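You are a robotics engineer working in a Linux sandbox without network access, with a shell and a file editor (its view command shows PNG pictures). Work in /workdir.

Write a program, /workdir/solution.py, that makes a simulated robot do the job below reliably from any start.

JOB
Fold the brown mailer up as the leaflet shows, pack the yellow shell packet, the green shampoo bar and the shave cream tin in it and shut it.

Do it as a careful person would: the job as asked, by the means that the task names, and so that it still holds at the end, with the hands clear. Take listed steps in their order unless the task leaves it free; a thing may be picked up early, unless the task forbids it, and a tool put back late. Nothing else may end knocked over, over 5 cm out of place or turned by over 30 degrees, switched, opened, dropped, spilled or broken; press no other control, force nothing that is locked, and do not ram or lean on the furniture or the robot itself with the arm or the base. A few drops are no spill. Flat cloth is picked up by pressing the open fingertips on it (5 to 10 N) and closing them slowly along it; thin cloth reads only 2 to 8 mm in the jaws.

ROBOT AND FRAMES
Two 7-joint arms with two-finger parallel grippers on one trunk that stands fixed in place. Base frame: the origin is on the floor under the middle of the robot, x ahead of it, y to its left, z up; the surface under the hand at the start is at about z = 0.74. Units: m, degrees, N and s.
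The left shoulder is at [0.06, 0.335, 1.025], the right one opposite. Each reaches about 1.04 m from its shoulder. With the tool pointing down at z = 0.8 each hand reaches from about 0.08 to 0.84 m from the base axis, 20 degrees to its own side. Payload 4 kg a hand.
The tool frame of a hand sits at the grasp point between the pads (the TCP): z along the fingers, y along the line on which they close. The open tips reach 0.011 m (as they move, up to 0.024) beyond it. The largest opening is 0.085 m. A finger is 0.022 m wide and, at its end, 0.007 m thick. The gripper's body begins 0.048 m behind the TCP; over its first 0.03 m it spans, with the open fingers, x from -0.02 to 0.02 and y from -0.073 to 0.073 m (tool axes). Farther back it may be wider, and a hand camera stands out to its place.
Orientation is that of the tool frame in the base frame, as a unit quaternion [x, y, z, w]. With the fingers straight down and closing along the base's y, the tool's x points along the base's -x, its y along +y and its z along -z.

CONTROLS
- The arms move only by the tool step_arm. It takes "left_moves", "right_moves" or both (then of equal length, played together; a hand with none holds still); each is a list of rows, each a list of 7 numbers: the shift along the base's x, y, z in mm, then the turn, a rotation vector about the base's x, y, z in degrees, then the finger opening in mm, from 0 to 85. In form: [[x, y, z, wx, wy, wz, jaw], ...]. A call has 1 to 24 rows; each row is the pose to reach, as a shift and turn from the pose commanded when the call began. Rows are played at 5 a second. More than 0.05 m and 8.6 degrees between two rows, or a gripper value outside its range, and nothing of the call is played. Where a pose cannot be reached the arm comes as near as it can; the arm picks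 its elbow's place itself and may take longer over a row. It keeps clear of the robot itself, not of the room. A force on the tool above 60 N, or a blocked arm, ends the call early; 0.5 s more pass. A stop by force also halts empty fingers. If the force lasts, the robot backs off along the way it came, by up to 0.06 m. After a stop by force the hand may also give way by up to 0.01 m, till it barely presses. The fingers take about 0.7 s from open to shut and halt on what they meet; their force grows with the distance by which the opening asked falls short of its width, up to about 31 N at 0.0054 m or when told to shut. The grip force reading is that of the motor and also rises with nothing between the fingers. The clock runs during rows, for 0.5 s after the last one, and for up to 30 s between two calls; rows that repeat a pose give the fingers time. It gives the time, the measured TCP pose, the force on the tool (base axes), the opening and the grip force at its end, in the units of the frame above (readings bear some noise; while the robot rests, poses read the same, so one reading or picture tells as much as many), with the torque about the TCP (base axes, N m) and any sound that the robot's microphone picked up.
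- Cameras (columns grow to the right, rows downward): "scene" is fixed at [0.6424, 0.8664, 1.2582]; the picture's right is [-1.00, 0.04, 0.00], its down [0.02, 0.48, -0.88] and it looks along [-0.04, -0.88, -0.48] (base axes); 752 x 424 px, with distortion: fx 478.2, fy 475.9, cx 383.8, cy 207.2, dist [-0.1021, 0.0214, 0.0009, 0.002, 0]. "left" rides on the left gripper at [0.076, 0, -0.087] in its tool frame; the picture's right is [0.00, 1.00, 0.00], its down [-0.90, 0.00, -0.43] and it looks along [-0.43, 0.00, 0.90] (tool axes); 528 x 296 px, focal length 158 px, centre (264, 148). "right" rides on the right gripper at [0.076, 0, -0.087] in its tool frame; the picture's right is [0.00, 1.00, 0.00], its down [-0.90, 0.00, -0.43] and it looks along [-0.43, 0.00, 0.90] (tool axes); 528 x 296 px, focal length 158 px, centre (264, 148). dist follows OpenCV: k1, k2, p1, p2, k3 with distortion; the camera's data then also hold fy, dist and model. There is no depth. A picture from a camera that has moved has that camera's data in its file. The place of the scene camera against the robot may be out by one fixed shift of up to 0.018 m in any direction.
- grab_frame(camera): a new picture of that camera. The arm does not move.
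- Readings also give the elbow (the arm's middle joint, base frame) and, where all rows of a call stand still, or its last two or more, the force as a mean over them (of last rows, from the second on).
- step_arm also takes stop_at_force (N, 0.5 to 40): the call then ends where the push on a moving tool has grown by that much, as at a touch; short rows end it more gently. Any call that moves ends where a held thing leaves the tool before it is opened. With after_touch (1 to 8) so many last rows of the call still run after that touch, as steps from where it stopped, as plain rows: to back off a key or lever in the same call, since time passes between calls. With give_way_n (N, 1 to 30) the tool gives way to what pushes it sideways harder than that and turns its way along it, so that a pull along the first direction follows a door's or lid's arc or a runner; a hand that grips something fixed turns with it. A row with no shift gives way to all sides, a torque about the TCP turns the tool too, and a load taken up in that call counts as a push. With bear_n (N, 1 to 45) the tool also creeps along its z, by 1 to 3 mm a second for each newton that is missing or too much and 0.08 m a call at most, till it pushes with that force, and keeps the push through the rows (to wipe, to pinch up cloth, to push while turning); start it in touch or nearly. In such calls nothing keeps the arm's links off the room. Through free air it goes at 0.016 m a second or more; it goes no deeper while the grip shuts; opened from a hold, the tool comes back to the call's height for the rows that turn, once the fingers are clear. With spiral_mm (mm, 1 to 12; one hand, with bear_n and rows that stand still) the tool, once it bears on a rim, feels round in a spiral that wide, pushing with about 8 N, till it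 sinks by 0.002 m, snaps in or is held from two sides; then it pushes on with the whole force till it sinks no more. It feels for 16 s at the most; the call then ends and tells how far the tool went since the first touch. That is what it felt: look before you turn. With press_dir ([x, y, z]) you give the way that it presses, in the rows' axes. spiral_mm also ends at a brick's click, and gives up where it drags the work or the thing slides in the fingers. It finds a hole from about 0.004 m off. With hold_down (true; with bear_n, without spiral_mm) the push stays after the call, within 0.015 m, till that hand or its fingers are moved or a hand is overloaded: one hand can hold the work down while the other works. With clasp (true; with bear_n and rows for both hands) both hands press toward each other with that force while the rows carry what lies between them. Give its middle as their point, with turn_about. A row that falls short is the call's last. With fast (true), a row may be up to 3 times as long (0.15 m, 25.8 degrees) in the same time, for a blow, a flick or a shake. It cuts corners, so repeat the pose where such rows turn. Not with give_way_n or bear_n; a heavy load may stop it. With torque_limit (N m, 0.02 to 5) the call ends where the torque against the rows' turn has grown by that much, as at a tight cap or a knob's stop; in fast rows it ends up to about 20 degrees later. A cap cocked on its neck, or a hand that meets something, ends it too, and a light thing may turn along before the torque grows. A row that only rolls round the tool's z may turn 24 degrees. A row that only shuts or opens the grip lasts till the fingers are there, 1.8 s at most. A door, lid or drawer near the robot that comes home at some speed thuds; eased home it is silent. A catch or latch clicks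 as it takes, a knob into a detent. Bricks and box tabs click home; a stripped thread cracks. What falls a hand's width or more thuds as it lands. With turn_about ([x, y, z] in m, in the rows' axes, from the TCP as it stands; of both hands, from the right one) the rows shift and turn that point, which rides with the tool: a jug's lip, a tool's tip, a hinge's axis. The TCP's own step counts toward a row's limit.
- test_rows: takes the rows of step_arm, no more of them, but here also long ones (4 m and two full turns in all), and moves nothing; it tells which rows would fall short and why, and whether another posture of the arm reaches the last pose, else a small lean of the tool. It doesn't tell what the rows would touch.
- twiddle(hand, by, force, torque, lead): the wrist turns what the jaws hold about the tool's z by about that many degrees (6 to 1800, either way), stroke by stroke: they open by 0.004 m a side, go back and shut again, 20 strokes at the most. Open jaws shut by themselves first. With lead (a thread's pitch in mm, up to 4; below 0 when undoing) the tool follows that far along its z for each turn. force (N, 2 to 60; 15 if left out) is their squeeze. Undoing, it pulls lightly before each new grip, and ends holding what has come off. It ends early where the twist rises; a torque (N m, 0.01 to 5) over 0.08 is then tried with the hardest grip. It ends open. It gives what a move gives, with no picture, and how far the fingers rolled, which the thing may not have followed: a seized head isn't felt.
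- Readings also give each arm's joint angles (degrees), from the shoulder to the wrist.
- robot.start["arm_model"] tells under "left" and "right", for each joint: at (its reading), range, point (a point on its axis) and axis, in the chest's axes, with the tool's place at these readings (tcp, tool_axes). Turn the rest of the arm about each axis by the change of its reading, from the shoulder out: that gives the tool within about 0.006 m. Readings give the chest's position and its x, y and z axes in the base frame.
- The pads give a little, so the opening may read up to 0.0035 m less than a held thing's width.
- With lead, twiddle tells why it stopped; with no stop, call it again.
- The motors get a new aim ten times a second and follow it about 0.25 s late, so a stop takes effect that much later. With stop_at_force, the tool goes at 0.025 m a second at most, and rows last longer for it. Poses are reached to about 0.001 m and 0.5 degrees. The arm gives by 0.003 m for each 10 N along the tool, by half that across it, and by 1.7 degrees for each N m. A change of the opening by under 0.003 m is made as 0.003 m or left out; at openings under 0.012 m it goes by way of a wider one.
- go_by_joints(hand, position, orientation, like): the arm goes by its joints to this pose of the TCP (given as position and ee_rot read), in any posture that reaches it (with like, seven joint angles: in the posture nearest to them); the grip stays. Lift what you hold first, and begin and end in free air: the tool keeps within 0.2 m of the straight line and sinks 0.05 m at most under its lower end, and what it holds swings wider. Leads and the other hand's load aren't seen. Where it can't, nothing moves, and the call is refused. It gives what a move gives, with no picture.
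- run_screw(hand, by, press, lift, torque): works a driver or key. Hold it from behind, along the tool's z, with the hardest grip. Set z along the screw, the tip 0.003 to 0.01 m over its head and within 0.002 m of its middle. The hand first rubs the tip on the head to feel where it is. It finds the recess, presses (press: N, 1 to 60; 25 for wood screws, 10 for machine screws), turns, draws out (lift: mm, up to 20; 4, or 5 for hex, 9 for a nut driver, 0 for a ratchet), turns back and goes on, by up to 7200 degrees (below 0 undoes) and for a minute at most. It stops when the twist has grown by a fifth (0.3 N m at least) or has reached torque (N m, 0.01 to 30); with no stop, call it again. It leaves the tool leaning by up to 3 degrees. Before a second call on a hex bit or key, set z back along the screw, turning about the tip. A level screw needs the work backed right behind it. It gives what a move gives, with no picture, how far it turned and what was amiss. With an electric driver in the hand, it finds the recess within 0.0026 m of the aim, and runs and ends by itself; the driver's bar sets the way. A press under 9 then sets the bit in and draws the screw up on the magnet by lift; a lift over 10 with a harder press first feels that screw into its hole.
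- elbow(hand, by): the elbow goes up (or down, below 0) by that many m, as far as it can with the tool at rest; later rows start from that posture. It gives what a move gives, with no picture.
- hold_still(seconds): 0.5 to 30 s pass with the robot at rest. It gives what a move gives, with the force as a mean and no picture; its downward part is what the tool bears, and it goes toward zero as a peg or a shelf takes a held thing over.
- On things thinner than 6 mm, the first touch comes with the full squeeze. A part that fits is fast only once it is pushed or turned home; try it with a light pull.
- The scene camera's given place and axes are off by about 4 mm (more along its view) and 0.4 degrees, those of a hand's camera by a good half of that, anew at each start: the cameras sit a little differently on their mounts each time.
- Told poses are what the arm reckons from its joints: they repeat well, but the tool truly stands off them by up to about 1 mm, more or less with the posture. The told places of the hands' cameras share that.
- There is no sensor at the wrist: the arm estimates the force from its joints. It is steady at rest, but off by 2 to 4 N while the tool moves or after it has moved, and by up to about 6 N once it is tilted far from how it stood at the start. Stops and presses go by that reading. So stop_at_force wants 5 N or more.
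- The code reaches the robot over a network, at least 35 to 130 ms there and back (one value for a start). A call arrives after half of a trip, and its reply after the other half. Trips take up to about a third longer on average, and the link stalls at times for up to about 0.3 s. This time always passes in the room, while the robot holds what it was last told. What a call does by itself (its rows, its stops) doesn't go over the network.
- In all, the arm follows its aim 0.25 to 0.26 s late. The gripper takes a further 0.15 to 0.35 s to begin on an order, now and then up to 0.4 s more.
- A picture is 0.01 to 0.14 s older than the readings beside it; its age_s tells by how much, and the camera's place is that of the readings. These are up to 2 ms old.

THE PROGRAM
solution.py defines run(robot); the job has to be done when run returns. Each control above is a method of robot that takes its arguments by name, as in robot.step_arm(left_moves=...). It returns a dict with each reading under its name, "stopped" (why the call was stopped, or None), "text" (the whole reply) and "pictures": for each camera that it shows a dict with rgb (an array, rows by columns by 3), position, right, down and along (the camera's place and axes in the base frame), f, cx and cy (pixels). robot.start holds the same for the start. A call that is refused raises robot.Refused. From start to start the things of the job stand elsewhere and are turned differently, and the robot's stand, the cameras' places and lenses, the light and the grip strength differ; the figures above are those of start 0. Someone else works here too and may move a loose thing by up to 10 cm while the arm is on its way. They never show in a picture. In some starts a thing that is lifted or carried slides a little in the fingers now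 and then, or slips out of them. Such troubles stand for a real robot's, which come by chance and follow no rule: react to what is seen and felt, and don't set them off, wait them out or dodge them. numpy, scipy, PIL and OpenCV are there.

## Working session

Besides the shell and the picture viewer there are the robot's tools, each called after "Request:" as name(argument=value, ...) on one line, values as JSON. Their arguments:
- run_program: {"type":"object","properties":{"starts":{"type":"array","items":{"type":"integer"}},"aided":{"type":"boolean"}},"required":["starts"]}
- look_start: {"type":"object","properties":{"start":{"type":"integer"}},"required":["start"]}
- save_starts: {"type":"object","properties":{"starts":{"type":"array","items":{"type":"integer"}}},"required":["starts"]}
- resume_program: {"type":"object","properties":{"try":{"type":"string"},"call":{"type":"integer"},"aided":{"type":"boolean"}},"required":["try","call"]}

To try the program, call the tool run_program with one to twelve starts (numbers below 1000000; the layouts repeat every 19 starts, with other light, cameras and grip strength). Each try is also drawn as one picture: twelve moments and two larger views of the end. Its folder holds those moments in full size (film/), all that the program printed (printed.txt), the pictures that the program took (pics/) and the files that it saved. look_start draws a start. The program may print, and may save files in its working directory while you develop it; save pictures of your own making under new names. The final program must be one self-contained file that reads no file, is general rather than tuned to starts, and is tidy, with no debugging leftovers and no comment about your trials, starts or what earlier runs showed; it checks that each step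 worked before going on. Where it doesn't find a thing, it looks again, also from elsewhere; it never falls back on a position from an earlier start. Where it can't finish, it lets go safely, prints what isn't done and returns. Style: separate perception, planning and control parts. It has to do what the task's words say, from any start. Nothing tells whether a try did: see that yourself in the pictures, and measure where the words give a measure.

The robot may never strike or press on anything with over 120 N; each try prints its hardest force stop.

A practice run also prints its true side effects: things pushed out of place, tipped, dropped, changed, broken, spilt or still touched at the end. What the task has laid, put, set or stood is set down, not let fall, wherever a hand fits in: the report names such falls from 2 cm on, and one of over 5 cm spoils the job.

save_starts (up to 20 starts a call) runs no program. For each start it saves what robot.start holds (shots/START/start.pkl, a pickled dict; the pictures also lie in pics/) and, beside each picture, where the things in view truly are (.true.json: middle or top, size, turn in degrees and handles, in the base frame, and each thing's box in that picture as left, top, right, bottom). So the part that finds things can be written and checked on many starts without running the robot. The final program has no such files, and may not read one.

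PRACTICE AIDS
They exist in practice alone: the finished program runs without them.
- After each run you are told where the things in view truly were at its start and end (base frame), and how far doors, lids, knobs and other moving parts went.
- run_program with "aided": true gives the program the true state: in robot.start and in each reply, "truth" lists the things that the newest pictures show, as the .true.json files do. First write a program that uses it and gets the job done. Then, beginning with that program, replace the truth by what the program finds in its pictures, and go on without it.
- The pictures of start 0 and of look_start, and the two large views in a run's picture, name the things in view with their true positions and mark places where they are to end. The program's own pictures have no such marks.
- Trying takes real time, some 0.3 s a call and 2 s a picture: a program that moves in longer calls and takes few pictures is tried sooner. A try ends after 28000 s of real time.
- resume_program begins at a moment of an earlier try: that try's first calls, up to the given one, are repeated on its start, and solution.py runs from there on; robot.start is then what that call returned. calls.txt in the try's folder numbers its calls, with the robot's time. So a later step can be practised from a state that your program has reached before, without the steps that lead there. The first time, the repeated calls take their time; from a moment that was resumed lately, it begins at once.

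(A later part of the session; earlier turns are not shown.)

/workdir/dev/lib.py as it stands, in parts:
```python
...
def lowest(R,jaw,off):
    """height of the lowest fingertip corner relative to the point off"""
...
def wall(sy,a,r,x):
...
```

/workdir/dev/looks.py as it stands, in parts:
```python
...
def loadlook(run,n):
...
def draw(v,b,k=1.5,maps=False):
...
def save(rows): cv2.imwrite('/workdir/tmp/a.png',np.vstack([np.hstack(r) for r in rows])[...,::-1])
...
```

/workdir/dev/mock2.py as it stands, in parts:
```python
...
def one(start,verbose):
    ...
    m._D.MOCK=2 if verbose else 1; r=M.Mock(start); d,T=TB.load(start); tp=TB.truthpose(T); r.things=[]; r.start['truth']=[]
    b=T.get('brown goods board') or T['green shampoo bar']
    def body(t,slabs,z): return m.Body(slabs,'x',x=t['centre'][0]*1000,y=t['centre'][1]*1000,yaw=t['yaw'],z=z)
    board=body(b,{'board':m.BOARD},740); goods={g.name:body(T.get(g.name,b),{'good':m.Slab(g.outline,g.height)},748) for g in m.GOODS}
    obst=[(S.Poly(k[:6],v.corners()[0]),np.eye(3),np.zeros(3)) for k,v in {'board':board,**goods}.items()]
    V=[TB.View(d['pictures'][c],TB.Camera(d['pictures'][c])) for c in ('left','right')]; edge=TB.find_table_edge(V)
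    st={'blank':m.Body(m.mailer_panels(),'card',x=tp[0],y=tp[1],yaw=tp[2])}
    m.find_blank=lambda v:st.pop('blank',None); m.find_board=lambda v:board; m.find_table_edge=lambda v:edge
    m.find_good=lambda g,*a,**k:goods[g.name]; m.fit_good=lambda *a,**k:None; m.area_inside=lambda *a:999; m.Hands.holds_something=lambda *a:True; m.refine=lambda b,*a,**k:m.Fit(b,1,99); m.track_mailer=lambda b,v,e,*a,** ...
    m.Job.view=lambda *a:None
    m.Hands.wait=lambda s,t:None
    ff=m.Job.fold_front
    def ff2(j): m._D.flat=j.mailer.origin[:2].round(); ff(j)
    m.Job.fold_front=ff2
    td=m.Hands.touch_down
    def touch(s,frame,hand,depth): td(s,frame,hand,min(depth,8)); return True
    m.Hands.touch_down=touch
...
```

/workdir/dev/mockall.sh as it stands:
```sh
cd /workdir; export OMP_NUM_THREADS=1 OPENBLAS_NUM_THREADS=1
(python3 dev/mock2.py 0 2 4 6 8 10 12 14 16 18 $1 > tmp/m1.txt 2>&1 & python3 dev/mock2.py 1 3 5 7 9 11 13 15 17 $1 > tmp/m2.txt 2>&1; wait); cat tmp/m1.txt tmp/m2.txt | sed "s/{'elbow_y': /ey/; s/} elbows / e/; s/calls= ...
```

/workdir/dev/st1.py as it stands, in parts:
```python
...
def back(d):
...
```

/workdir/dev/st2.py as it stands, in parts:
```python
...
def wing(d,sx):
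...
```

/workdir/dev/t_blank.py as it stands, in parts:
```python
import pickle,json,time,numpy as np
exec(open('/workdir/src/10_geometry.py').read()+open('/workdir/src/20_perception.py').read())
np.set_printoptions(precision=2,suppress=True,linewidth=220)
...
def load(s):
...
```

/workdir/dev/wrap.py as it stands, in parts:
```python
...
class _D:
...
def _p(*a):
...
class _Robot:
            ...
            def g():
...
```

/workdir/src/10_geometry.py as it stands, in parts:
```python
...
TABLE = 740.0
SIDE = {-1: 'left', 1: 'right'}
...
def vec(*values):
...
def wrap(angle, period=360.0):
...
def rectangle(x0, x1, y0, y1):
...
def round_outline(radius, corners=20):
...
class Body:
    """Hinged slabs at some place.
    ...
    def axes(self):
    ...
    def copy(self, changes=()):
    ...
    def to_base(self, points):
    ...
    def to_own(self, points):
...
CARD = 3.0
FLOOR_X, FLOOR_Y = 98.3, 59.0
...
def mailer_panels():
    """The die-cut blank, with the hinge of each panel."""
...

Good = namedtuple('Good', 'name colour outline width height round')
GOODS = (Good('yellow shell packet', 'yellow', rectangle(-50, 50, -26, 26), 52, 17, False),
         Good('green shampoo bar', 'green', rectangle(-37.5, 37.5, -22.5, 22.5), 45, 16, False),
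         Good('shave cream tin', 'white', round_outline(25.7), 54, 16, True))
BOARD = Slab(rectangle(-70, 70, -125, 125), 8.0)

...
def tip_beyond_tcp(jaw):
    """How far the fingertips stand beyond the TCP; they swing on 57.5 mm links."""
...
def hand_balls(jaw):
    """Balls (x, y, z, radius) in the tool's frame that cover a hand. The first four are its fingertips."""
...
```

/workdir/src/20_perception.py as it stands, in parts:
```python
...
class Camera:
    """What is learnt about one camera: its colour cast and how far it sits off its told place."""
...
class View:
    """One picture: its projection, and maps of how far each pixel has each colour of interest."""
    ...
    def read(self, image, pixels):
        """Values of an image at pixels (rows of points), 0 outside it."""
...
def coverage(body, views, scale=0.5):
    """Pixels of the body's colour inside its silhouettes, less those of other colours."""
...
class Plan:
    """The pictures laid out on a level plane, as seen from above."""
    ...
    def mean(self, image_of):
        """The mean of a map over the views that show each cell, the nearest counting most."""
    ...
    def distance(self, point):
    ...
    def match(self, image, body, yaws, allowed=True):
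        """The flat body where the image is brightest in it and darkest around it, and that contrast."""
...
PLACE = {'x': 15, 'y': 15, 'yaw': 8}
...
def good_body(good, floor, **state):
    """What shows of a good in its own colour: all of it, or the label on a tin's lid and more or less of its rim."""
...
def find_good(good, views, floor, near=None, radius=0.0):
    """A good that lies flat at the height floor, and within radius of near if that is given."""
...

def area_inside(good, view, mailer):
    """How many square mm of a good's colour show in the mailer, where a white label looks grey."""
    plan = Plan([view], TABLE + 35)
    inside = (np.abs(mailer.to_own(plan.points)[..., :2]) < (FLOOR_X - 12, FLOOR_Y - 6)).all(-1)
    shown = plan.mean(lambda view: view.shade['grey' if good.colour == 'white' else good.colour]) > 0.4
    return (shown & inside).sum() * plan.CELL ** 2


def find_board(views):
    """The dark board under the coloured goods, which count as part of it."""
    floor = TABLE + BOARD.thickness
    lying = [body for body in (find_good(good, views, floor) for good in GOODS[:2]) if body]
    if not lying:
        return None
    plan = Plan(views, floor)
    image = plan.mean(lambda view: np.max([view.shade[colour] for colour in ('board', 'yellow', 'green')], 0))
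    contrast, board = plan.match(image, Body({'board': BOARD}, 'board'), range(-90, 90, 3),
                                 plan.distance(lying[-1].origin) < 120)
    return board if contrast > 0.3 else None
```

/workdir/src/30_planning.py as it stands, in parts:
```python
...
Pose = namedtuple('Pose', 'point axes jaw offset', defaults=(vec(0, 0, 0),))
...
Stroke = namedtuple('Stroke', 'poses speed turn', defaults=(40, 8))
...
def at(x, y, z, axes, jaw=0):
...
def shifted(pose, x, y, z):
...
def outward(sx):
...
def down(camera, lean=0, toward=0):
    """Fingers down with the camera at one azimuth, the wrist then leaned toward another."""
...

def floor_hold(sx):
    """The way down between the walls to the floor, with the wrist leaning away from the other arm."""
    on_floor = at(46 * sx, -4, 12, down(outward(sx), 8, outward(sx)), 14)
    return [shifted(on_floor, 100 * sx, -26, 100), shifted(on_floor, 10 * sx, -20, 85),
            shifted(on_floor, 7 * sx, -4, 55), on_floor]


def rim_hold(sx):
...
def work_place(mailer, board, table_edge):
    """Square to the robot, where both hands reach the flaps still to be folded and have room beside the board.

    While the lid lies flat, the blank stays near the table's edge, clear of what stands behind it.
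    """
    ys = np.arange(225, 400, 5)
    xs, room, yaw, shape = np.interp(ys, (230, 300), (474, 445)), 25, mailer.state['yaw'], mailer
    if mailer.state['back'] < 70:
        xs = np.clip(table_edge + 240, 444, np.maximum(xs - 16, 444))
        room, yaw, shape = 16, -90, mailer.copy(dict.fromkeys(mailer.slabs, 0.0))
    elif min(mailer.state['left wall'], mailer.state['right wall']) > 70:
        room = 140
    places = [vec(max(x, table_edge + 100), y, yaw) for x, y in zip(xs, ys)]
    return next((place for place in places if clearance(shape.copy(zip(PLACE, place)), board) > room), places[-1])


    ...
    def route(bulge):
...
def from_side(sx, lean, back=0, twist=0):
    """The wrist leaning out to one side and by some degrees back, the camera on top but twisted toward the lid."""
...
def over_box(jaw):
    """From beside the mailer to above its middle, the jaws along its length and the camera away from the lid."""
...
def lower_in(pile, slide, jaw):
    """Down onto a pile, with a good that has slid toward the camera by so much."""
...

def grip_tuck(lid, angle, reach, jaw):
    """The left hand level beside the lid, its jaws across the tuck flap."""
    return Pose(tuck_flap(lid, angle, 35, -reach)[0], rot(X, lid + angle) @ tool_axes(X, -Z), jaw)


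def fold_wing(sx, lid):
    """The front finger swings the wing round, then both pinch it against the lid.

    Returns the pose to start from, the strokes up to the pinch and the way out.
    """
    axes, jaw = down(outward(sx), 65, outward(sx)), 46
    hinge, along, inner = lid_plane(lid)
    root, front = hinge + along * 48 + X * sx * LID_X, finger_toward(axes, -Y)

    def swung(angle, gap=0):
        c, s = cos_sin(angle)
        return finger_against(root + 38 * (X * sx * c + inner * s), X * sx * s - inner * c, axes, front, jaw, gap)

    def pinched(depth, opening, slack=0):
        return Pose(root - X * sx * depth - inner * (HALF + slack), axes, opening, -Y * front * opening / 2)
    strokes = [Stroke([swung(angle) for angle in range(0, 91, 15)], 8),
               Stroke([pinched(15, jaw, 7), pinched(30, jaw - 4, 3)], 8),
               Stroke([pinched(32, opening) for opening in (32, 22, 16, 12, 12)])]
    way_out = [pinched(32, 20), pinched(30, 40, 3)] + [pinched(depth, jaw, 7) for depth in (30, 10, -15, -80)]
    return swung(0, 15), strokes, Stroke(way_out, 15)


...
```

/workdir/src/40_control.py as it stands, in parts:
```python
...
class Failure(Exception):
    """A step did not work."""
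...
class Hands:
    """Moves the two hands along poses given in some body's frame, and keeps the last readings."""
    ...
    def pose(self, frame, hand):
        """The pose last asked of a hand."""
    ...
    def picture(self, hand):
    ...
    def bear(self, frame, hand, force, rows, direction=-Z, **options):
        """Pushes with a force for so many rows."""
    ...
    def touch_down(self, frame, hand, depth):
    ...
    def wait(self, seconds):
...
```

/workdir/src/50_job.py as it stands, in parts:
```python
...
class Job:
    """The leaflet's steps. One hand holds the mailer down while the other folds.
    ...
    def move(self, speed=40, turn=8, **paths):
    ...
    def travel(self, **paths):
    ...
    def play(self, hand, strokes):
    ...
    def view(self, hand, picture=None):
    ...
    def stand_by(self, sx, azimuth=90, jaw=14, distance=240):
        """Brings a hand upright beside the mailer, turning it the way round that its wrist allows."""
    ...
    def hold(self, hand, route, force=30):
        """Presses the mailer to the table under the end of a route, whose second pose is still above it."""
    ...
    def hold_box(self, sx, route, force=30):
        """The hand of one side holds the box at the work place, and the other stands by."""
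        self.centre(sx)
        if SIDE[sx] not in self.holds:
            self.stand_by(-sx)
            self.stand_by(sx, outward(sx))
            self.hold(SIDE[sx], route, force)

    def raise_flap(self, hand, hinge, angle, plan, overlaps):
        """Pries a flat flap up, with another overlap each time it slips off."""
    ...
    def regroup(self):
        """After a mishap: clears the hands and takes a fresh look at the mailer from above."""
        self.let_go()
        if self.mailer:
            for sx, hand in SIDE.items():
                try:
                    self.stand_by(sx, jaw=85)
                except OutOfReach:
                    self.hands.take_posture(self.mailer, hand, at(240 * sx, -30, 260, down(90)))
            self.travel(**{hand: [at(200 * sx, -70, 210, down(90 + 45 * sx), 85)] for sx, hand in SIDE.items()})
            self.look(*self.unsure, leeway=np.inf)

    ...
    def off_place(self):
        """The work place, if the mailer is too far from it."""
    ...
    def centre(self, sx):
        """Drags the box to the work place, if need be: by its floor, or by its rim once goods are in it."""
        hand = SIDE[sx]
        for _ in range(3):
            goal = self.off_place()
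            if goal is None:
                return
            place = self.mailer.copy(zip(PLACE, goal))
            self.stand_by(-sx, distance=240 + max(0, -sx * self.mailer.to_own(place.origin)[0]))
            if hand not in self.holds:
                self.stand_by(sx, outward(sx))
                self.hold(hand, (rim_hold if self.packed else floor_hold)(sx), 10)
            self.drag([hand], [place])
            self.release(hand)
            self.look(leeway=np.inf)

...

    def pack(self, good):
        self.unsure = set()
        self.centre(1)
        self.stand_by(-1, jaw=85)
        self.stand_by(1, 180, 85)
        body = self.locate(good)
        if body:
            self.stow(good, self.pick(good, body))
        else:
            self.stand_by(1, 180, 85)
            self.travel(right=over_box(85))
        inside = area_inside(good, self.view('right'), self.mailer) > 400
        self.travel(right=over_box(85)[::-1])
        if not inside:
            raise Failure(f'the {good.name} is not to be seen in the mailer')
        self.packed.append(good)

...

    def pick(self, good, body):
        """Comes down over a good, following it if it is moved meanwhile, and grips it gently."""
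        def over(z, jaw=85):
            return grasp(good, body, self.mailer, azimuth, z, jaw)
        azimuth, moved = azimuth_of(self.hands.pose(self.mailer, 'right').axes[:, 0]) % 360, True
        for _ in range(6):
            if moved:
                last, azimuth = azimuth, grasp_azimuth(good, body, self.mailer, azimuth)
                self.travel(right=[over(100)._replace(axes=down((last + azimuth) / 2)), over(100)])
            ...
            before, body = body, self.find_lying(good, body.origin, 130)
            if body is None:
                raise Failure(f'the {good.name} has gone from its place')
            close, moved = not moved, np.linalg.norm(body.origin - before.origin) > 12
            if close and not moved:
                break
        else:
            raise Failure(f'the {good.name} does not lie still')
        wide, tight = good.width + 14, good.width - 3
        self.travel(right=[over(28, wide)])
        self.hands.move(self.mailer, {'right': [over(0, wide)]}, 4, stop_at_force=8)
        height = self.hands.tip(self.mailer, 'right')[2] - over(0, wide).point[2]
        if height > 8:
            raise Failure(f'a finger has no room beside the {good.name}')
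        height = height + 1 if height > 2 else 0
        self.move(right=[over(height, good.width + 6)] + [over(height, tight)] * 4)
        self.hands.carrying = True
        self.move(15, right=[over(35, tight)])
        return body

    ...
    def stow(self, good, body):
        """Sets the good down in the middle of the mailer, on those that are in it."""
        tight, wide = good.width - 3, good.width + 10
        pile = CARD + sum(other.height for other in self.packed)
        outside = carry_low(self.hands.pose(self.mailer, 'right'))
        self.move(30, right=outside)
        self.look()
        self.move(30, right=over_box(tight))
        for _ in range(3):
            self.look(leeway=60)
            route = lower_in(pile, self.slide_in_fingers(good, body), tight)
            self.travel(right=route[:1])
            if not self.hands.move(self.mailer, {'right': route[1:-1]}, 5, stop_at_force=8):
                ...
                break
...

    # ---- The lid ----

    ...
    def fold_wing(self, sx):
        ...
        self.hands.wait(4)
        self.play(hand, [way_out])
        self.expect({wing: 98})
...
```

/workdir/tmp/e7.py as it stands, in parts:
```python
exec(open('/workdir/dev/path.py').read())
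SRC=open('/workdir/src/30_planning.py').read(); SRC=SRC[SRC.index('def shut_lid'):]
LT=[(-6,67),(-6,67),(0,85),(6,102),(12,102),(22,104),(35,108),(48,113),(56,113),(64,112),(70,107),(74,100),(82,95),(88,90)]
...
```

View /workdir/tmp/a.png

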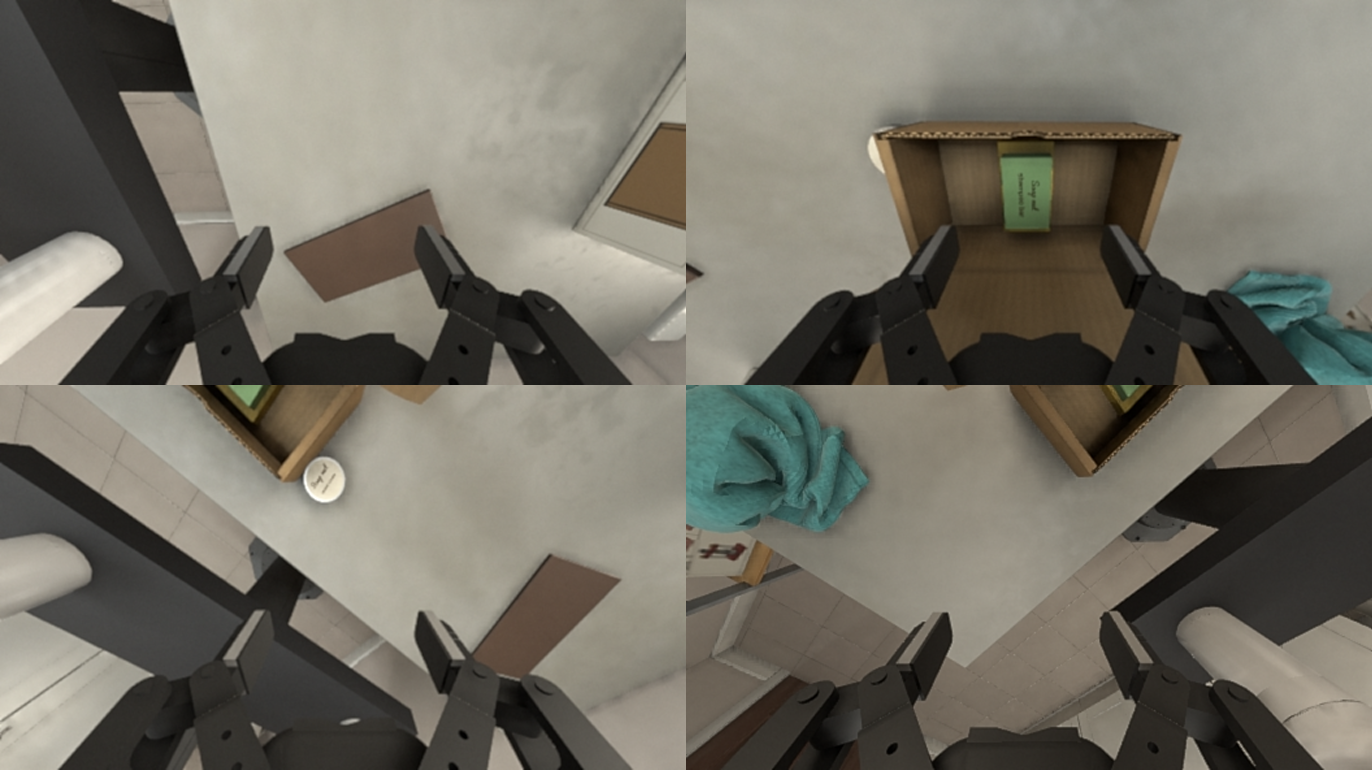

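```bash
cd /workdir; cat > tmp/t5.py <<'E'
import sys; sys.argv=['x']
exec(open('/workdir/dev/looks.py').read().split("if __name__")[0])
for n in (50,54,58):
    d,V=loadlook('047_start21',n); m=Body(mailer_panels(),'card',**d['result']); g=GOODS[2]
    plan=Plan(V[1:],TABLE+16); image=plan.mean(lambda v:v.shade['white'])
    c,b=plan.match(image,good_body(g,TABLE),[0],plan.distance(m.to_base((200,-30,0)))<230)
    print(c,b.origin,image[plan.distance(b.origin)<18].mean(), image[(plan.distance(b.origin)>35)&(plan.distance(b.origin)<60)].mean())
    b=find_good(g,V[1:],TABLE,m.to_base((200,-30,0)),230); print(b and (b.origin,b.state['size']),d['things'][g.name]['centre'])
v=V[1]
cv2.imwrite('/workdir/tmp/a.png',cv2.resize(np.hstack([v.rgb[...,::-1],np.dstack([v.shade['white'].clip(0,1)*255]*3)]).astype(np.uint8),None,fx=1.3,fy=1.3))
E
python3 tmp/t5.py; python3 dev/looks.py 047_start26:60 047_start26:61; cp tmp/a.png tmp/b.png; python3 tmp/t5.py >/dev/null
```

```text
0.5003091096878052 [439.  103.  755.5] 0.703742665435196 0.26901001534137253
(array([440.6, 101.9, 755.5]), np.float64(1.0283067051514523)) [0.44, 0.1, 0.748]
0.4999346435070038 [439.  100.  755.5] 0.7370305977283268 0.2773282958564332
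(array([440.6, 101.6, 755.5]), np.float64(1.033776222052638)) [0.44, 0.1, 0.748]
0.4980052411556244 [439.  100.  755.5] 0.7345092706724045 0.2785747742021283
(array([440.4, 101.7, 755.5]), np.float64(1.033679357897974)) [0.44, 0.1, 0.748]
```

View /workdir/tmp/b.png

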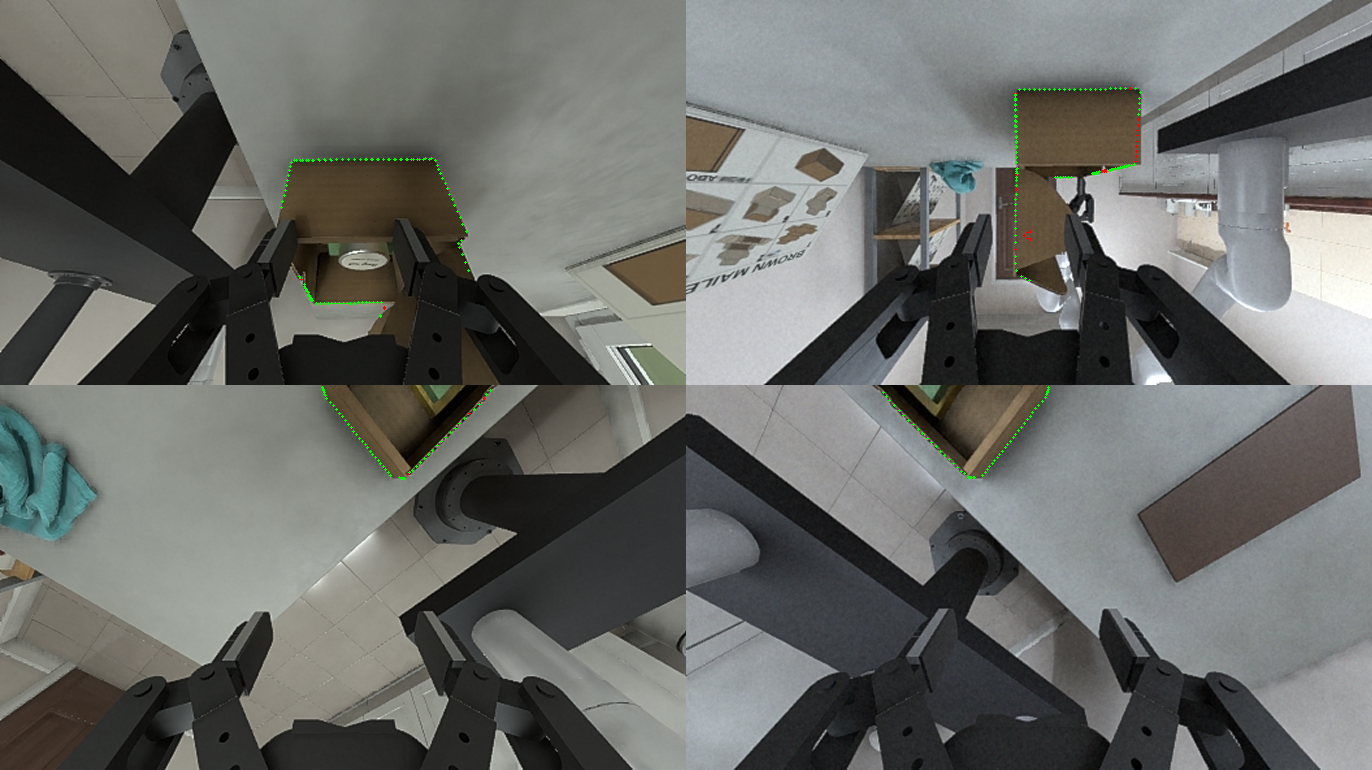

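```bash
cd /workdir; cat > tmp/t6.py <<'E'
import sys; sys.argv=['x']
exec(open('/workdir/dev/looks.py').read().split("if __name__")[0])
d,V=loadlook('047_start26',60); m=Body(mailer_panels(),'card',**d['state'])
for v in V: print([int(coverage(m.copy({'right wing':a}),[v])-coverage(m.copy({'right wing':98}),[v])) for a in range(0,121,12)])
b=m.copy({'right wing':98})
save([[draw(v,b,1.3) for v in V],[draw(v,b,1.3,True) for v in V]])
E
python3 tmp/t6.py
```

```text
[11, 11, 11, 11, 19, 18, 2, 2, 0, -16, 6]
[191, 16, 16, 16, 25, 27, 4, 0, 0, 23, 21]
```

View /workdir/tmp/a.png

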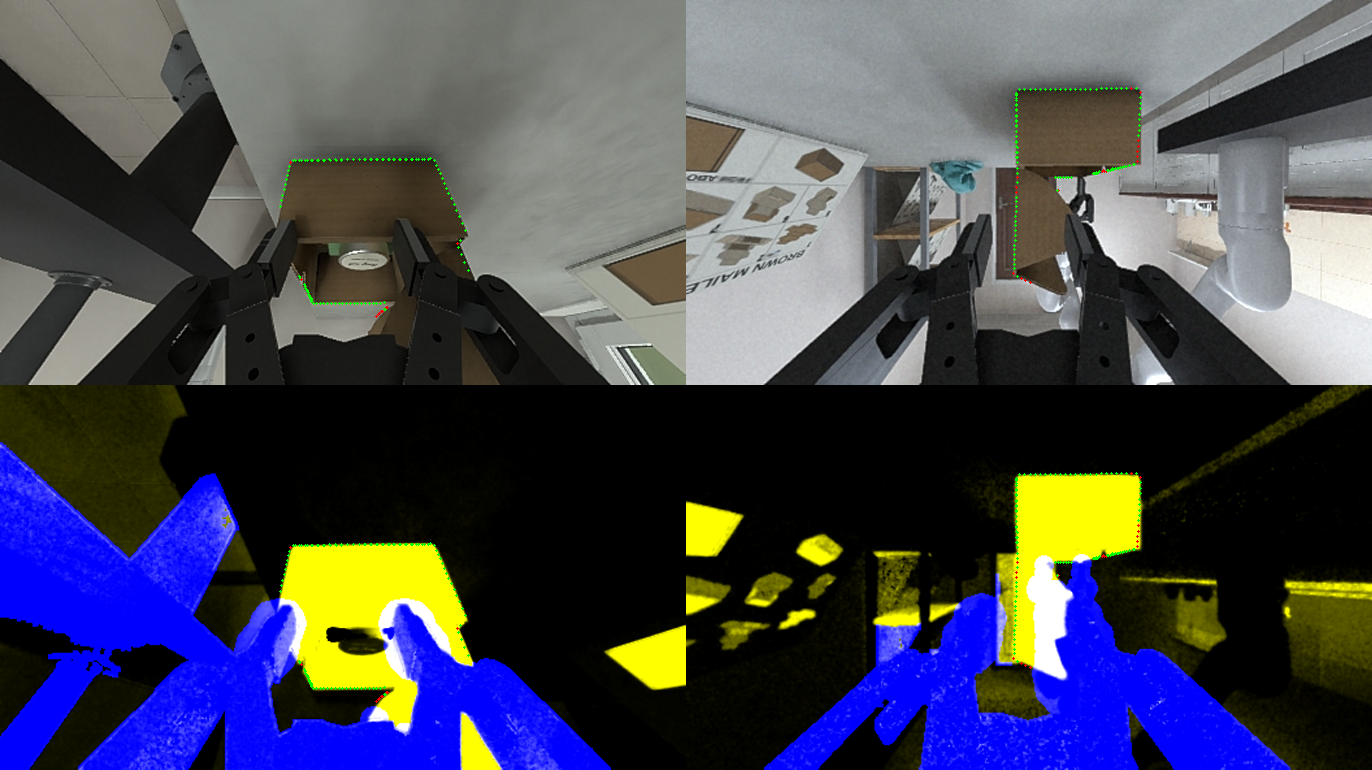

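```bash
cd /workdir; sed -n '370,380p' runs/047_start22/calls.txt | cut -c1-160; cat runs/047_start21/pics/442_right.json | head -c 700; echo; ls runs/047_start21/pics | wc -l; grep -c grab_frame runs/047_start21/calls.txt; for d in runs/04[67]_start*; do grep -E "L[0-9]+ (yellow|green|white)" $d/log.txt | python3 -c "
import sys,re
last={}
for l in sys.stdin:
    m=re.match(r' L\d+ (\w+) \[(\S+) (\S+)',l)
    if not m: print('$d',l.strip()); continue
    k=m[1];p=complex(float(m[2]),float(m[3]))
    if k in last and abs(p-last[k])>8: print('$d',k,'jump',round(abs(p-last[k])))
    last[k]=p
"; done | head -20
```

```text
370 669.8 s grab_frame
371 670.0 s grab_frame
372 671.2 s step_arm
373 673.7 s step_arm
374 675.7 s step_arm
375 678.6 s step_arm
376 678.7 s grab_frame
377 681.7 s step_arm
378 683.5 s step_arm
379 684.9 s step_arm
380 686.8 s step_arm
{"position": [0.3927, 0.2305, 0.9479], "right": [0.019, 0.9998, -0.0005], "down": [0.9039, -0.0169, 0.4275], "along": [0.4274, -0.0085, -0.904], "f": 158.2, "cx": 264.0, "cy": 148.0, "age_s": 0.089}
228
111
runs/047_start20 white jump 38
runs/047_start21 L51 white None None 0
runs/047_start21 L52 white None None 0
runs/047_start21 L53 white None None 0
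runs/047_start21 L55 white None None 0
runs/047_start21 L56 white None None 0
runs/047_start21 L57 white None None 0
runs/047_start21 L59 white None None 0
runs/047_start21 L60 white None None 0
runs/047_start21 L61 white None None 0
runs/047_start25 white jump 73
runs/047_start27 white jump 82
```

```bash
cd /workdir; python3 - <<'E'
def sub(f,a,b):
    s=open(f).read(); assert s.count(a)==1,(f,a,s.count(a)); open(f,'w').write(s.replace(a,b))
g,f,p,c,j='src/10_geometry.py','src/20_perception.py','src/30_planning.py','src/40_control.py','src/50_job.py'
s=open(f).read(); a=s.index('def area_inside'); b=s.index('def find_board')
s=s[:a]+'''def find_patch(view, colour, mailer, height, region):
    """The middle, in the mailer's frame, of the largest patch of a colour at a height within a region of that frame.

    Unlike a fit of its outline, this also finds a good that leans on something or is partly hidden.
    """
    plan = Plan([view], TABLE + height)
    points = mailer.to_own(plan.points)
    within = ((points[..., :2] > region[0]) & (points[..., :2] < region[1])).all(-1)
    shown = plan.mean(lambda view: view.shade[colour]) > 0.5
    labels = cv2.connectedComponents((shown & within).astype(np.uint8))[1]
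    sizes = np.bincount(labels.ravel(), minlength=2)[1:] * plan.CELL ** 2
    return points[labels == sizes.argmax() + 1].mean(0) if sizes.max() > 400 else None


def find_inside(good, view, mailer, pile):
    """The top of a good in the mailer, on the pile or beside it. In the shade there, a white label looks grey."""
    colour, corner = 'grey' if good.colour == 'white' else good.colour, vec(FLOOR_X - 12, FLOOR_Y - 3)
    top = find_patch(view, colour, mailer, pile + good.height, (-corner, corner))
    if top is not None and abs(top[0]) > 40:
        return find_patch(view, colour, mailer, CARD + good.height, (-corner, corner))
    return top


def find_beside(good, view, mailer):
    """The top of a good that lies or leans against the right side wall."""
    return find_patch(view, good.colour, mailer, good.height, (vec(FLOOR_X + 5, -100), vec(190, 60)))


'''+s[b:]
open(f,'w').write(s)
E
cat > tmp/t7.py <<'E'
import sys,json; sys.argv=['x']
exec(open('/workdir/dev/looks.py').read().split("if __name__")[0])
for run in sorted(glob.glob('/workdir/runs/04[67]_start*')):
    L=[pickle.load(open(f,'rb')) for f in sorted(glob.glob(run+'/look*track.pkl'))]
    out=[]; k=0
    pics=sorted(glob.glob(run+'/pics/*_right.json'))
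    last=L[-1]; st=pickle.load(open(run+'/state12.pkl','rb')); m=Body(mailer_panels(),'card',**st['bodies']['mailer'])
    cam=Camera.__new__(Camera); cam.gain,cam.state=st['cams']['right']
    pile=CARD
    for f in pics:
        J=json.load(open(f)); q=m.to_own(1000*np.array(J['position']))
        if np.linalg.norm(q-(0,-84,208))<6 and not __import__('os').path.exists(f.replace(f[-14:-11],'%03d'%(int(f[-14:-11])-1)).replace('right','left')) and k<3:
            rgb=cv2.imread(f[:-4]+'png')[...,::-1]
            ax=m.axes@down(270); tcp=m.to_base((0,-8,110))+Z*tip_beyond_tcp(85)
            v=View(dict(J,rgb=rgb),cam,[(tcp+ax@b[:3],b[3]) for b in hand_balls(85)[:4]]); g=GOODS[k]
            t=find_inside(g,v,m,pile); tr=m.to_own(np.array(last['things'][g.name]['centre'])*1000)
            out.append(f"{t[:2] if t is not None else None}/{tr[:2].round()}"); k+=1; pile+=g.height
    print(run[-11:],*out)
E
python3 tmp/t7.py
```

```text
/046_start0 [1.2 4.3]/[1. 5.] [1.1 1.1]/[1. 4.] [0.4 2.6]/[1. 6.]
046_start12 [-0.6  4.5]/[-1.  4.] [-0.4  0.5]/[-2.  2.] [-1.2  3.3]/[-2.  4.]
046_start13 [0.6 5. ]/[0. 7.] [0.9 0.7]/[-1.  3.] [1.1 0.7]/[0. 3.]
046_start16 [0.  4.4]/[-8. -0.] [-0.7  0.3]/[-9. -2.] [-1.1  4.1]/[-9. -0.]
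046_start17 [0.6 4. ]/[-1.  4.] [ 1.6 -0.8]/[-0.  1.] [0.4 3.4]/[-0.  4.]
046_start18 [-0.2  4.8]/[-1.  4.] [ 0.5 -0.9]/[-1.  1.] [0.3 2.1]/[-2.  3.]
/046_start5 [0.6 4.5]/[-1.  8.] [ 0.  -0.2]/[-0.  5.] [0.2 1.9]/[-0.  5.]
/046_start9 [-1.1  5.2]/[1. 6.] [-0.9  0.5]/[-0.  3.] [-1.9  5.1]/[-0.  7.]
047_start20 [-1.  4.]/[-1.  5.] [-0.5  1.1]/[-1.  3.] [-1.5  5. ]/[-2.  6.]
047_start21 [-0.6  3.6]/[0. 4.] [-0.9  0.2]/[-1.  1.] None/[126. -33.]
047_start22 [-0.2  5.3]/[-0.  7.] [ 0.4 -0.2]/[-0.  3.] [-1.5  2.6]/[-1.  5.]
047_start23 [1.1 3.7]/[-1.  4.] [-0.   0.5]/[-2.  1.] [0.2 3.2]/[-2.  3.]
047_start25 [0.3 4.5]/[-1.  5.] [-0.1  0.2]/[-2.  3.] [-1.5  3.3]/[-3.  6.]
047_start26 [1.2 4.2]/[-1.  5.] [ 0.9 -0.2]/[-2.  3.] [0.5 2. ]/[-2.  4.]
047_start27 [0.8 4.5]/[-1.  5.] [0.2 0.1]/[-2.  1.] [0.7 1.9]/[-1.  3.]
047_start29 [0.6 3.6]/[-0.  4.] [ 1.  -0.6]/[-0.  2.] [-0.   1.9]/[-1.  2.]
047_start30 [0.1 4.8]/[-1.  3.] [0.1 1.4]/[-2.  1.] [-0.5  2.6]/[-2.  3.]
047_start33 [-0.2  4.8]/[-2.  3.] [ 0.2 -0.1]/[-1.  2.] [0.3 3.2]/[-0.  4.]
047_start34 [-0.1  5. ]/[0. 6.] [ 0.4 -0.9]/[1. 2.] [-0.8  5.6]/[0. 7.]
```

```bash
cd /workdir; python3 - <<'E'
def sub(f,a,b,n=1):
    s=open(f).read(); assert s.count(a)==n,(f,a,s.count(a)); open(f,'w').write(s.replace(a,b))
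g,f,p,c,j='src/10_geometry.py','src/20_perception.py','src/30_planning.py','src/40_control.py','src/50_job.py'
sub(g,"""Good = namedtuple('Good', 'name colour outline width height round')
GOODS = (Good('yellow shell packet', 'yellow', rectangle(-50, 50, -26, 26), 52, 17, False),
         Good('green shampoo bar', 'green', rectangle(-37.5, 37.5, -22.5, 22.5), 45, 16, False),
         Good('shave cream tin', 'white', round_outline(25.7), 54, 16, True))
""","""# grip is the opening asked of the jaws: the tin bears a firmer hold than the packet and the bar.
Good = namedtuple('Good', 'name colour outline width height grip round')
GOODS = (Good('yellow shell packet', 'yellow', rectangle(-50, 50, -26, 26), 52, 17, 49, False),
         Good('green shampoo bar', 'green', rectangle(-37.5, 37.5, -22.5, 22.5), 45, 16, 42, False),
         Good('shave cream tin', 'white', round_outline(25.7), 54, 16, 48, True))
""")
# planning
sub(p,"""def floor_hold(sx):""","""def walls_closed(mailer):
    return min(mailer.state['left wall'], mailer.state['right wall']) > 70


def overview(sx, mailer):
    \"\"\"A view from above while flaps lie on the table, and after that from the side, which takes in the lid.\"\"\"
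    if walls_closed(mailer):
        return at(240 * sx, -40, 170, down(outward(sx), 25, outward(sx)), 85)
    return at(200 * sx, -70, 210, down(90 + 45 * sx), 85)


def floor_hold(sx):""")
sub(p,"""    elif min(mailer.state['left wall'], mailer.state['right wall']) > 70:
""","""    elif walls_closed(mailer):
""")
sub(p,"""def grip_tuck(""","""def reach_beside(top):
    \"\"\"The way to shut fingers over a good that lies against the right wall.\"\"\"
    over = at(max(top[0], 122), min(top[1], 10), 62, from_side(1, 25))
    return [shifted(over, 50, 0, 60), over]


def reach_inside(sx, top):
    \"\"\"The way to shut fingers over a good in the mailer.\"\"\"
    over = at(np.clip(top[0], -58, 58), np.clip(top[1], -10, 6), 62, down(outward(sx), 8, outward(sx)))
    return [at(146 * sx, -30, 112, over.axes), shifted(over, 5 * sx, -12, 40), over]


def inward_shift(good, top, lowest):
    \"\"\"How a good has to move to leave room for the wings and the tuck flap, or to carry the others if it is lowest.\"\"\"
    side, front = 10 if lowest else 46, np.max(good.outline) - 52
    if abs(top[0]) < side and top[1] > front:
        return None
    return vec(np.clip(top[0], 8 - side, side - 8), max(top[1], front + 7), top[2]) - top


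def grip_tuck(""")
sub(p,"""    Returns the pose to start from, the strokes up to the pinch and the way out.
""","""    Returns the pose to start from, the strokes up to the pinch and the way out, which ends with a view of the wing.
""")
sub(p,"""    return swung(0, 15), strokes, Stroke(way_out, 15)""","""    return swung(0, 15), strokes, [Stroke(way_out, 15), Stroke([shifted(way_out[-1], 0, -90, 0)] * 3)]""")
# job
sub(j,"self.play(hand, [way_out])","self.play(hand, way_out)")
sub(j,"""            self.travel(**{hand: [at(200 * sx, -70, 210, down(90 + 45 * sx), 85)] for sx, hand in SIDE.items()})
""","""            self.travel(**{hand: [overview(sx, self.mailer)] for sx, hand in SIDE.items()})
""")
sub(j,"clears the hands and takes a fresh look at the mailer from above.","clears the hands and takes a fresh look at the mailer.")
sub(j,"""        \"\"\"Drags the box to the work place, if need be: by its floor, or by its rim once goods are in it.\"\"\"
        hand = SIDE[sx]
        for _ in range(3):
            goal = self.off_place()
            if goal is None:
                return
            place = self.mailer.copy(zip(PLACE, goal))
            self.stand_by(-sx, distance=240 + max(0, -sx * self.mailer.to_own(place.origin)[0]))
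""","""        \"\"\"Drags the box to the work place by its floor, if need be. With goods in it, it is pushed by its rim.\"\"\"
        for _ in range(3):
            goal = self.off_place()
            if goal is None:
                return
            place = self.mailer.copy(zip(PLACE, goal))
            aside = self.mailer.to_own(place.origin)[0]
            if self.packed:
                sx = -1 if aside > 0 else 1
            hand = SIDE[sx]
            self.stand_by(-sx, distance=240 + max(0, -sx * aside))
""")
s=open(j).read(); a=s.index('    def pack(self'); b=s.index('    def pick(self')
s=s[:a]+'''    def pile(self):
        return CARD + sum(good.height for good in self.packed)

    def ready_to_pack(self):
        self.stand_by(-1, jaw=85)
        self.stand_by(1, 180, 85)

    def pack(self, good):
        self.unsure = set()
        self.centre(1)
        self.ready_to_pack()
        body = self.locate(good)
        if body:
            self.stow(good, self.pick(good, body))
        else:
            self.travel(right=over_box(85))
        self.settle(good)
        self.packed.append(good)

    def find_lying(self, good, near, radius):
        """A good outside the mailer, on the board or on the table."""
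        views = [self.view('right')]
        body = find_good(good, views, TABLE + BOARD.thickness, near, radius)
        if body and (np.abs(self.board.to_own(body.origin)[:2]) > BOARD.outline.max(0)).any():
            body = find_good(good, views, TABLE, body.origin, 25)
        return body if body and self.mailer.to_own(body.origin)[0] > 125 else None

    def locate(self, good):
        """Looks for a good round the board, from two sides, then on the way to the mailer and beside it.

        One that is too near the mailer to be gripped is drawn away from it.
        """
        board, near = self.mailer.to_own(self.board.origin) * (1, 1, 0), vec(160, -30, 0)
        for spot, azimuth in [(board, 180), (board, 110), ((board + near) / 2, 180)] + [(near, 180)] * 3:
            self.travel(right=[Pose(spot + (30, 0, 170), down(azimuth), 85)])
            body = self.find_lying(good, self.mailer.to_base(spot), 230)
            if body and self.mailer.to_own(body.origin)[0] > 170:
                return body
            if spot is near:
                top = find_beside(good, self.view('right'), self.mailer)
                if top is None:
                    break
                self.shove('right', reach_beside(top), (205 - top[0], -30 - top[1], 0))
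        return None

    def shove(self, hand, route, shift):
        """Presses lightly on the good under the end of a route, draws it along and goes back."""
        self.travel(**{hand: route})
        if self.hands.touch_down(self.mailer, hand, route[-1].point[2] - 8):
            self.hands.bear(self.mailer, hand, 8, 4)
            moved = shifted(self.hands.pose(self.mailer, hand), *shift)
            self.hands.move(self.mailer, {hand: [moved] * 3}, 5, bear_n=8, press_dir=[0, 0, -1])
        above = shifted(self.hands.pose(self.mailer, hand), 0, 0, 30)
        self.travel(**{hand: [above] + route[-2::-1]})

'''+s[b:]
a=s.index('    # ---- The lid')
s=s[:a]+'''    def settle(self, good):
        """From above the mailer, checks that a good is in it. One that has landed askew is drawn inward."""
        for tries_left in (2, 1, 0):
            top = find_inside(good, self.view('right'), self.mailer, self.pile())
            self.travel(right=over_box(85)[::-1])
            if top is None:
                raise Failure(f'the {good.name} is not to be seen in the mailer')
            shift = inward_shift(good, top, not self.packed)
            if shift is None or not tries_left:
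                return
            sx = 1 if top[0] > -10 else -1
            self.hold(*self.other_on_rim(sx))
            self.shove(SIDE[sx], reach_inside(sx, top), shift)
            self.ready_to_pack()
            self.travel(right=over_box(85))

'''.replace('''            self.hold(*self.other_on_rim(sx))
''','''            self.stand_by(sx, outward(sx))
            self.stand_by(-sx, outward(-sx))
            self.hold(SIDE[-sx], rim_hold(-sx), 25)
''')+s[a:]
open(j,'w').write(s)
sub(j,"wide, tight = good.width + 14, good.width - 3\n","wide = good.width + 14\n")
sub(j,"[over(height, tight)] * 4","[over(height, good.grip)] * 4")
sub(j,"over(35, tight)","over(35, good.grip)")
sub(j,"""        tight, wide = good.width - 3, good.width + 10
        pile = CARD + sum(other.height for other in self.packed)
""","""        tight, wide = good.grip, good.width + 10
""")
sub(j,"lower_in(pile, self","lower_in(self.pile(), self")
sub('dev/mock2.py',"m.area_inside=lambda *a:999","m.find_inside=lambda *a:np.array([0,4,30.])")
E
cat > dev/drop.py <<'E'


# fault injection: open the jaws when the carried good passes own x below a threshold
_D.DROPS={'yellow':[135,60],'green':[112,75],'white':[120,55]}
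_D.good=None
_pick=Job.pick
def _dpick(s,good,body):
    _D.good=good; return _pick(s,good,body)
Job.pick=_dpick
_play=Hands.play
def _dplay(s,rows,options):
    L=_D.good and _D.DROPS.get(_D.good.colour)
    if s.carrying and L and 'right' in rows:
        m=_D.job.mailer; R=rows['right']; xs=[m.to_own(t.position)[0] for t in R]
        if min(xs)<L[0]:
            i=next(i for i,x in enumerate(xs) if x<L[0]); x=L.pop(0)
            t=R[i]; t=t._replace(position=t.position+m.axes[:,0]*(x-xs[i]))
            _play(s,{'right':R[:i]+[t]*3},options); s.carrying=False
            _play(s,{'right':[t._replace(jaw=t.jaw+12)]*4},options); s.wait(1.5)
            _p('DROP',_D.good.colour,x); s.picture('right'); _where()
            _D.free+=1
            raise Failure('dropped on purpose')
    return _play(s,rows,options)
Hands.play=_dplay
_D.free=0
def _where():
    m=_D.job.mailer
    _p('   goods',*[f"{g.colour}{m.to_own(np.array(_D.things[g.name]['centre'])*1000).round()} t{_D.things[g.name]['tilt']} y{wrap(_D.things[g.name]['yaw']-m.state['yaw']-90,180):.0f}" for g in GOODS if g.name in _D.things])
_fi=find_inside
def find_inside(*a):
    t=_fi(*a); _p('   inside',t); _where(); return t
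_fbs=find_beside
def find_beside(*a):
    t=_fbs(*a); _p('   beside',t); _where(); return t
E
python3 dev/build.py; timeout 300 python3 dev/mock2.py 3 | tail -3 | cut -c1-400;  python3 dev/build.py resume=047_start22:10 extra=dev/drop.py
```

```text
START 3 [444. 225.] t=629 calls=305 {'elbow_y': -387} elbows 14 
resume 047_start22 call 293
```

Request:
resume_program(try="047_start22", call=293, aided=true)

```text
start 22: the program ran to its end; ended at 791 s after 139 calls; force stops 0; side effects: none; picture: runs/048_start22/film.png
truly, at the start (base frame, m): brown mailer middle [0.435, 0.073, 0.741], turned -133.0 degrees; yellow shell packet middle [0.391, -0.268, 0.756], turned 56.0 degrees; brown mailer inside top [0.438, 0.07, 0.743], turned -133.0 degrees; green shampoo bar middle [0.458, -0.313, 0.756], turned 56.0 degrees; shave cream tin middle [0.524, -0.358, 0.756], turned 56.0 degrees; brown goods board middle [0.458, -0.313, 0.744], turned 56.0 degrees; brown mailer front wall middle [0.366, 0.137, 0.741], turned to 0.0 degrees (shut 90.0, open 0.0); brown mailer left outer wall middle [0.526, 0.171, 0.741], turned to -0.0 degrees (shut 90.0, open 0.0); brown mailer back wall middle [0.504, 0.009, 0.741], turned to -0.0 degrees (shut 90.0, open 0.0); brown mailer left front ear middle [0.449, 0.225, 0.741], turned to -0.0 degrees (shut 90.0, open 0.0); brown mailer right lid wing middle [0.495, -0.138, 0.741], turned to 0.0 degrees (shut 90.0, open 0.0); brown mailer left back ear middle [0.586, 0.099, 0.741], turned to 0.0 degrees (shut 90.0, open 0.0); brown mailer left wall top middle [0.553, 0.2, 0.741], turned to 0.0 degrees (shut 90.0, open 0.0); brown mailer right outer wall middle [0.344, -0.025, 0.741], turned to -0.0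 degrees (shut 90.0, open 0.0); brown mailer right front ear middle [0.284, 0.048, 0.741], turned to -0.0 degrees (shut 90.0, open 0.0); brown mailer left inner wall middle [0.579, 0.228, 0.741], turned to 0.0 degrees (shut 90.0, open 0.0)
truly, at the end (base frame, m): brown mailer middle [0.469, 0.227, 0.741], turned -92.0 degrees; yellow shell packet middle [0.436, 0.003, 0.748], turned 173.0 degrees; brown mailer inside top [0.473, 0.227, 0.743], turned -92.0 degrees; green shampoo bar middle [0.458, -0.313, 0.756], turned 56.0 degrees; shave cream tin middle [0.524, -0.358, 0.756], turned 56.0 degrees; brown mailer right lid wing middle [0.53, 0.111, 0.87], turned to 0.0 degrees (shut 90.0, open 0.0); brown mailer right wall top middle [0.466, 0.132, 0.812], turned to 92.2 degrees (shut 90.0, open 0.0); brown mailer left lid wing middle [0.537, 0.338, 0.87], turned to 0.5 degrees (shut 90.0, open 0.0); brown mailer tuck flap middle [0.54, 0.224, 0.959], turned to 0.6 degrees (shut 90.0, open 0.0); brown mailer right outer wall middle [0.466, 0.128, 0.777], turned to 89.6 degrees (shut 90.0, open 0.0); brown mailer right inner wall middle [0.466, 0.135, 0.777], turned to 87.2 degrees (shut 90.0, open 0.0); brown mailer right back ear middle [0.499, 0.131, 0.776], turned to 89.5 degrees (shut 90.0, open 0.0); brown mailer lid middle [0.534, 0.225, 0.87], turned to -3.3 degrees (shut 90.0, open 0.0); brown mailer left wall top middle [0.473, 0.322, 0.812], turned to 94.7 degrees (shut 90.0, open 0.0); brown mailer left outer wall middle [0.473, 0.325, 0.777], turned to 89.6 degrees (shut 90.0, open 0.0); brown mailer left inner wall middle [0.473, 0.318, 0.777], turned to 84.7 degrees (shut 90.0, open 0.0)
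truly, parts that move: brown mailer front wall turns from 90 (shut) to 0 (open) degrees: 0 at the start, 0 to 163.1 on the way, 89.3 at the end; brown mailer left outer wall turns from 90 (shut) to 0 (open) degrees: -0 at the start, -0 to 90.3 on the way, 89.6 at the end; brown mailer back wall turns from 90 (shut) to 0 (open) degrees: -0 at the start, -0 to 162.4 on the way, 89.2 at the end; brown mailer left front ear turns from 90 (shut) to 0 (open) degrees: -0 at the start, -78.8 to 143.2 on the way, 89.5 at the end; brown mailer right lid wing turns from 90 (shut) to 0 (open) degrees: 0 at the start, 0 to 0 on the way, 0 at the end; brown mailer left back ear turns from 90 (shut) to 0 (open) degrees: 0 at the start, -78.2 to 148 on the way, 89.5 at the end; brown mailer left wall top turns from 90 (shut) to 0 (open) degrees: 0 at the start, -0.6 to 99.5 on the way, 94.7 at the end; brown mailer right outer wall turns from 90 (shut) to 0 (open) degrees: -0 at the start, -0 to 90.4 on the way, 89.6 at the end
Trying to pack the yellow shell packet: dropped on purpose.
Trying to pack the yellow shell packet: the yellow shell packet is not to be seen in the mailer.
Trying to pack the yellow shell packet: the yellow shell packet is not to be seen in the mailer.
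Trying to pack the yellow shell packet: the yellow shell packet is not to be seen in the mailer.
Not done: pack the yellow shell packet; pack the green shampoo bar; pack the shave cream tin; fold the tuck flap in; fold the left wing in; fold the right wing in; shut the lid.
```

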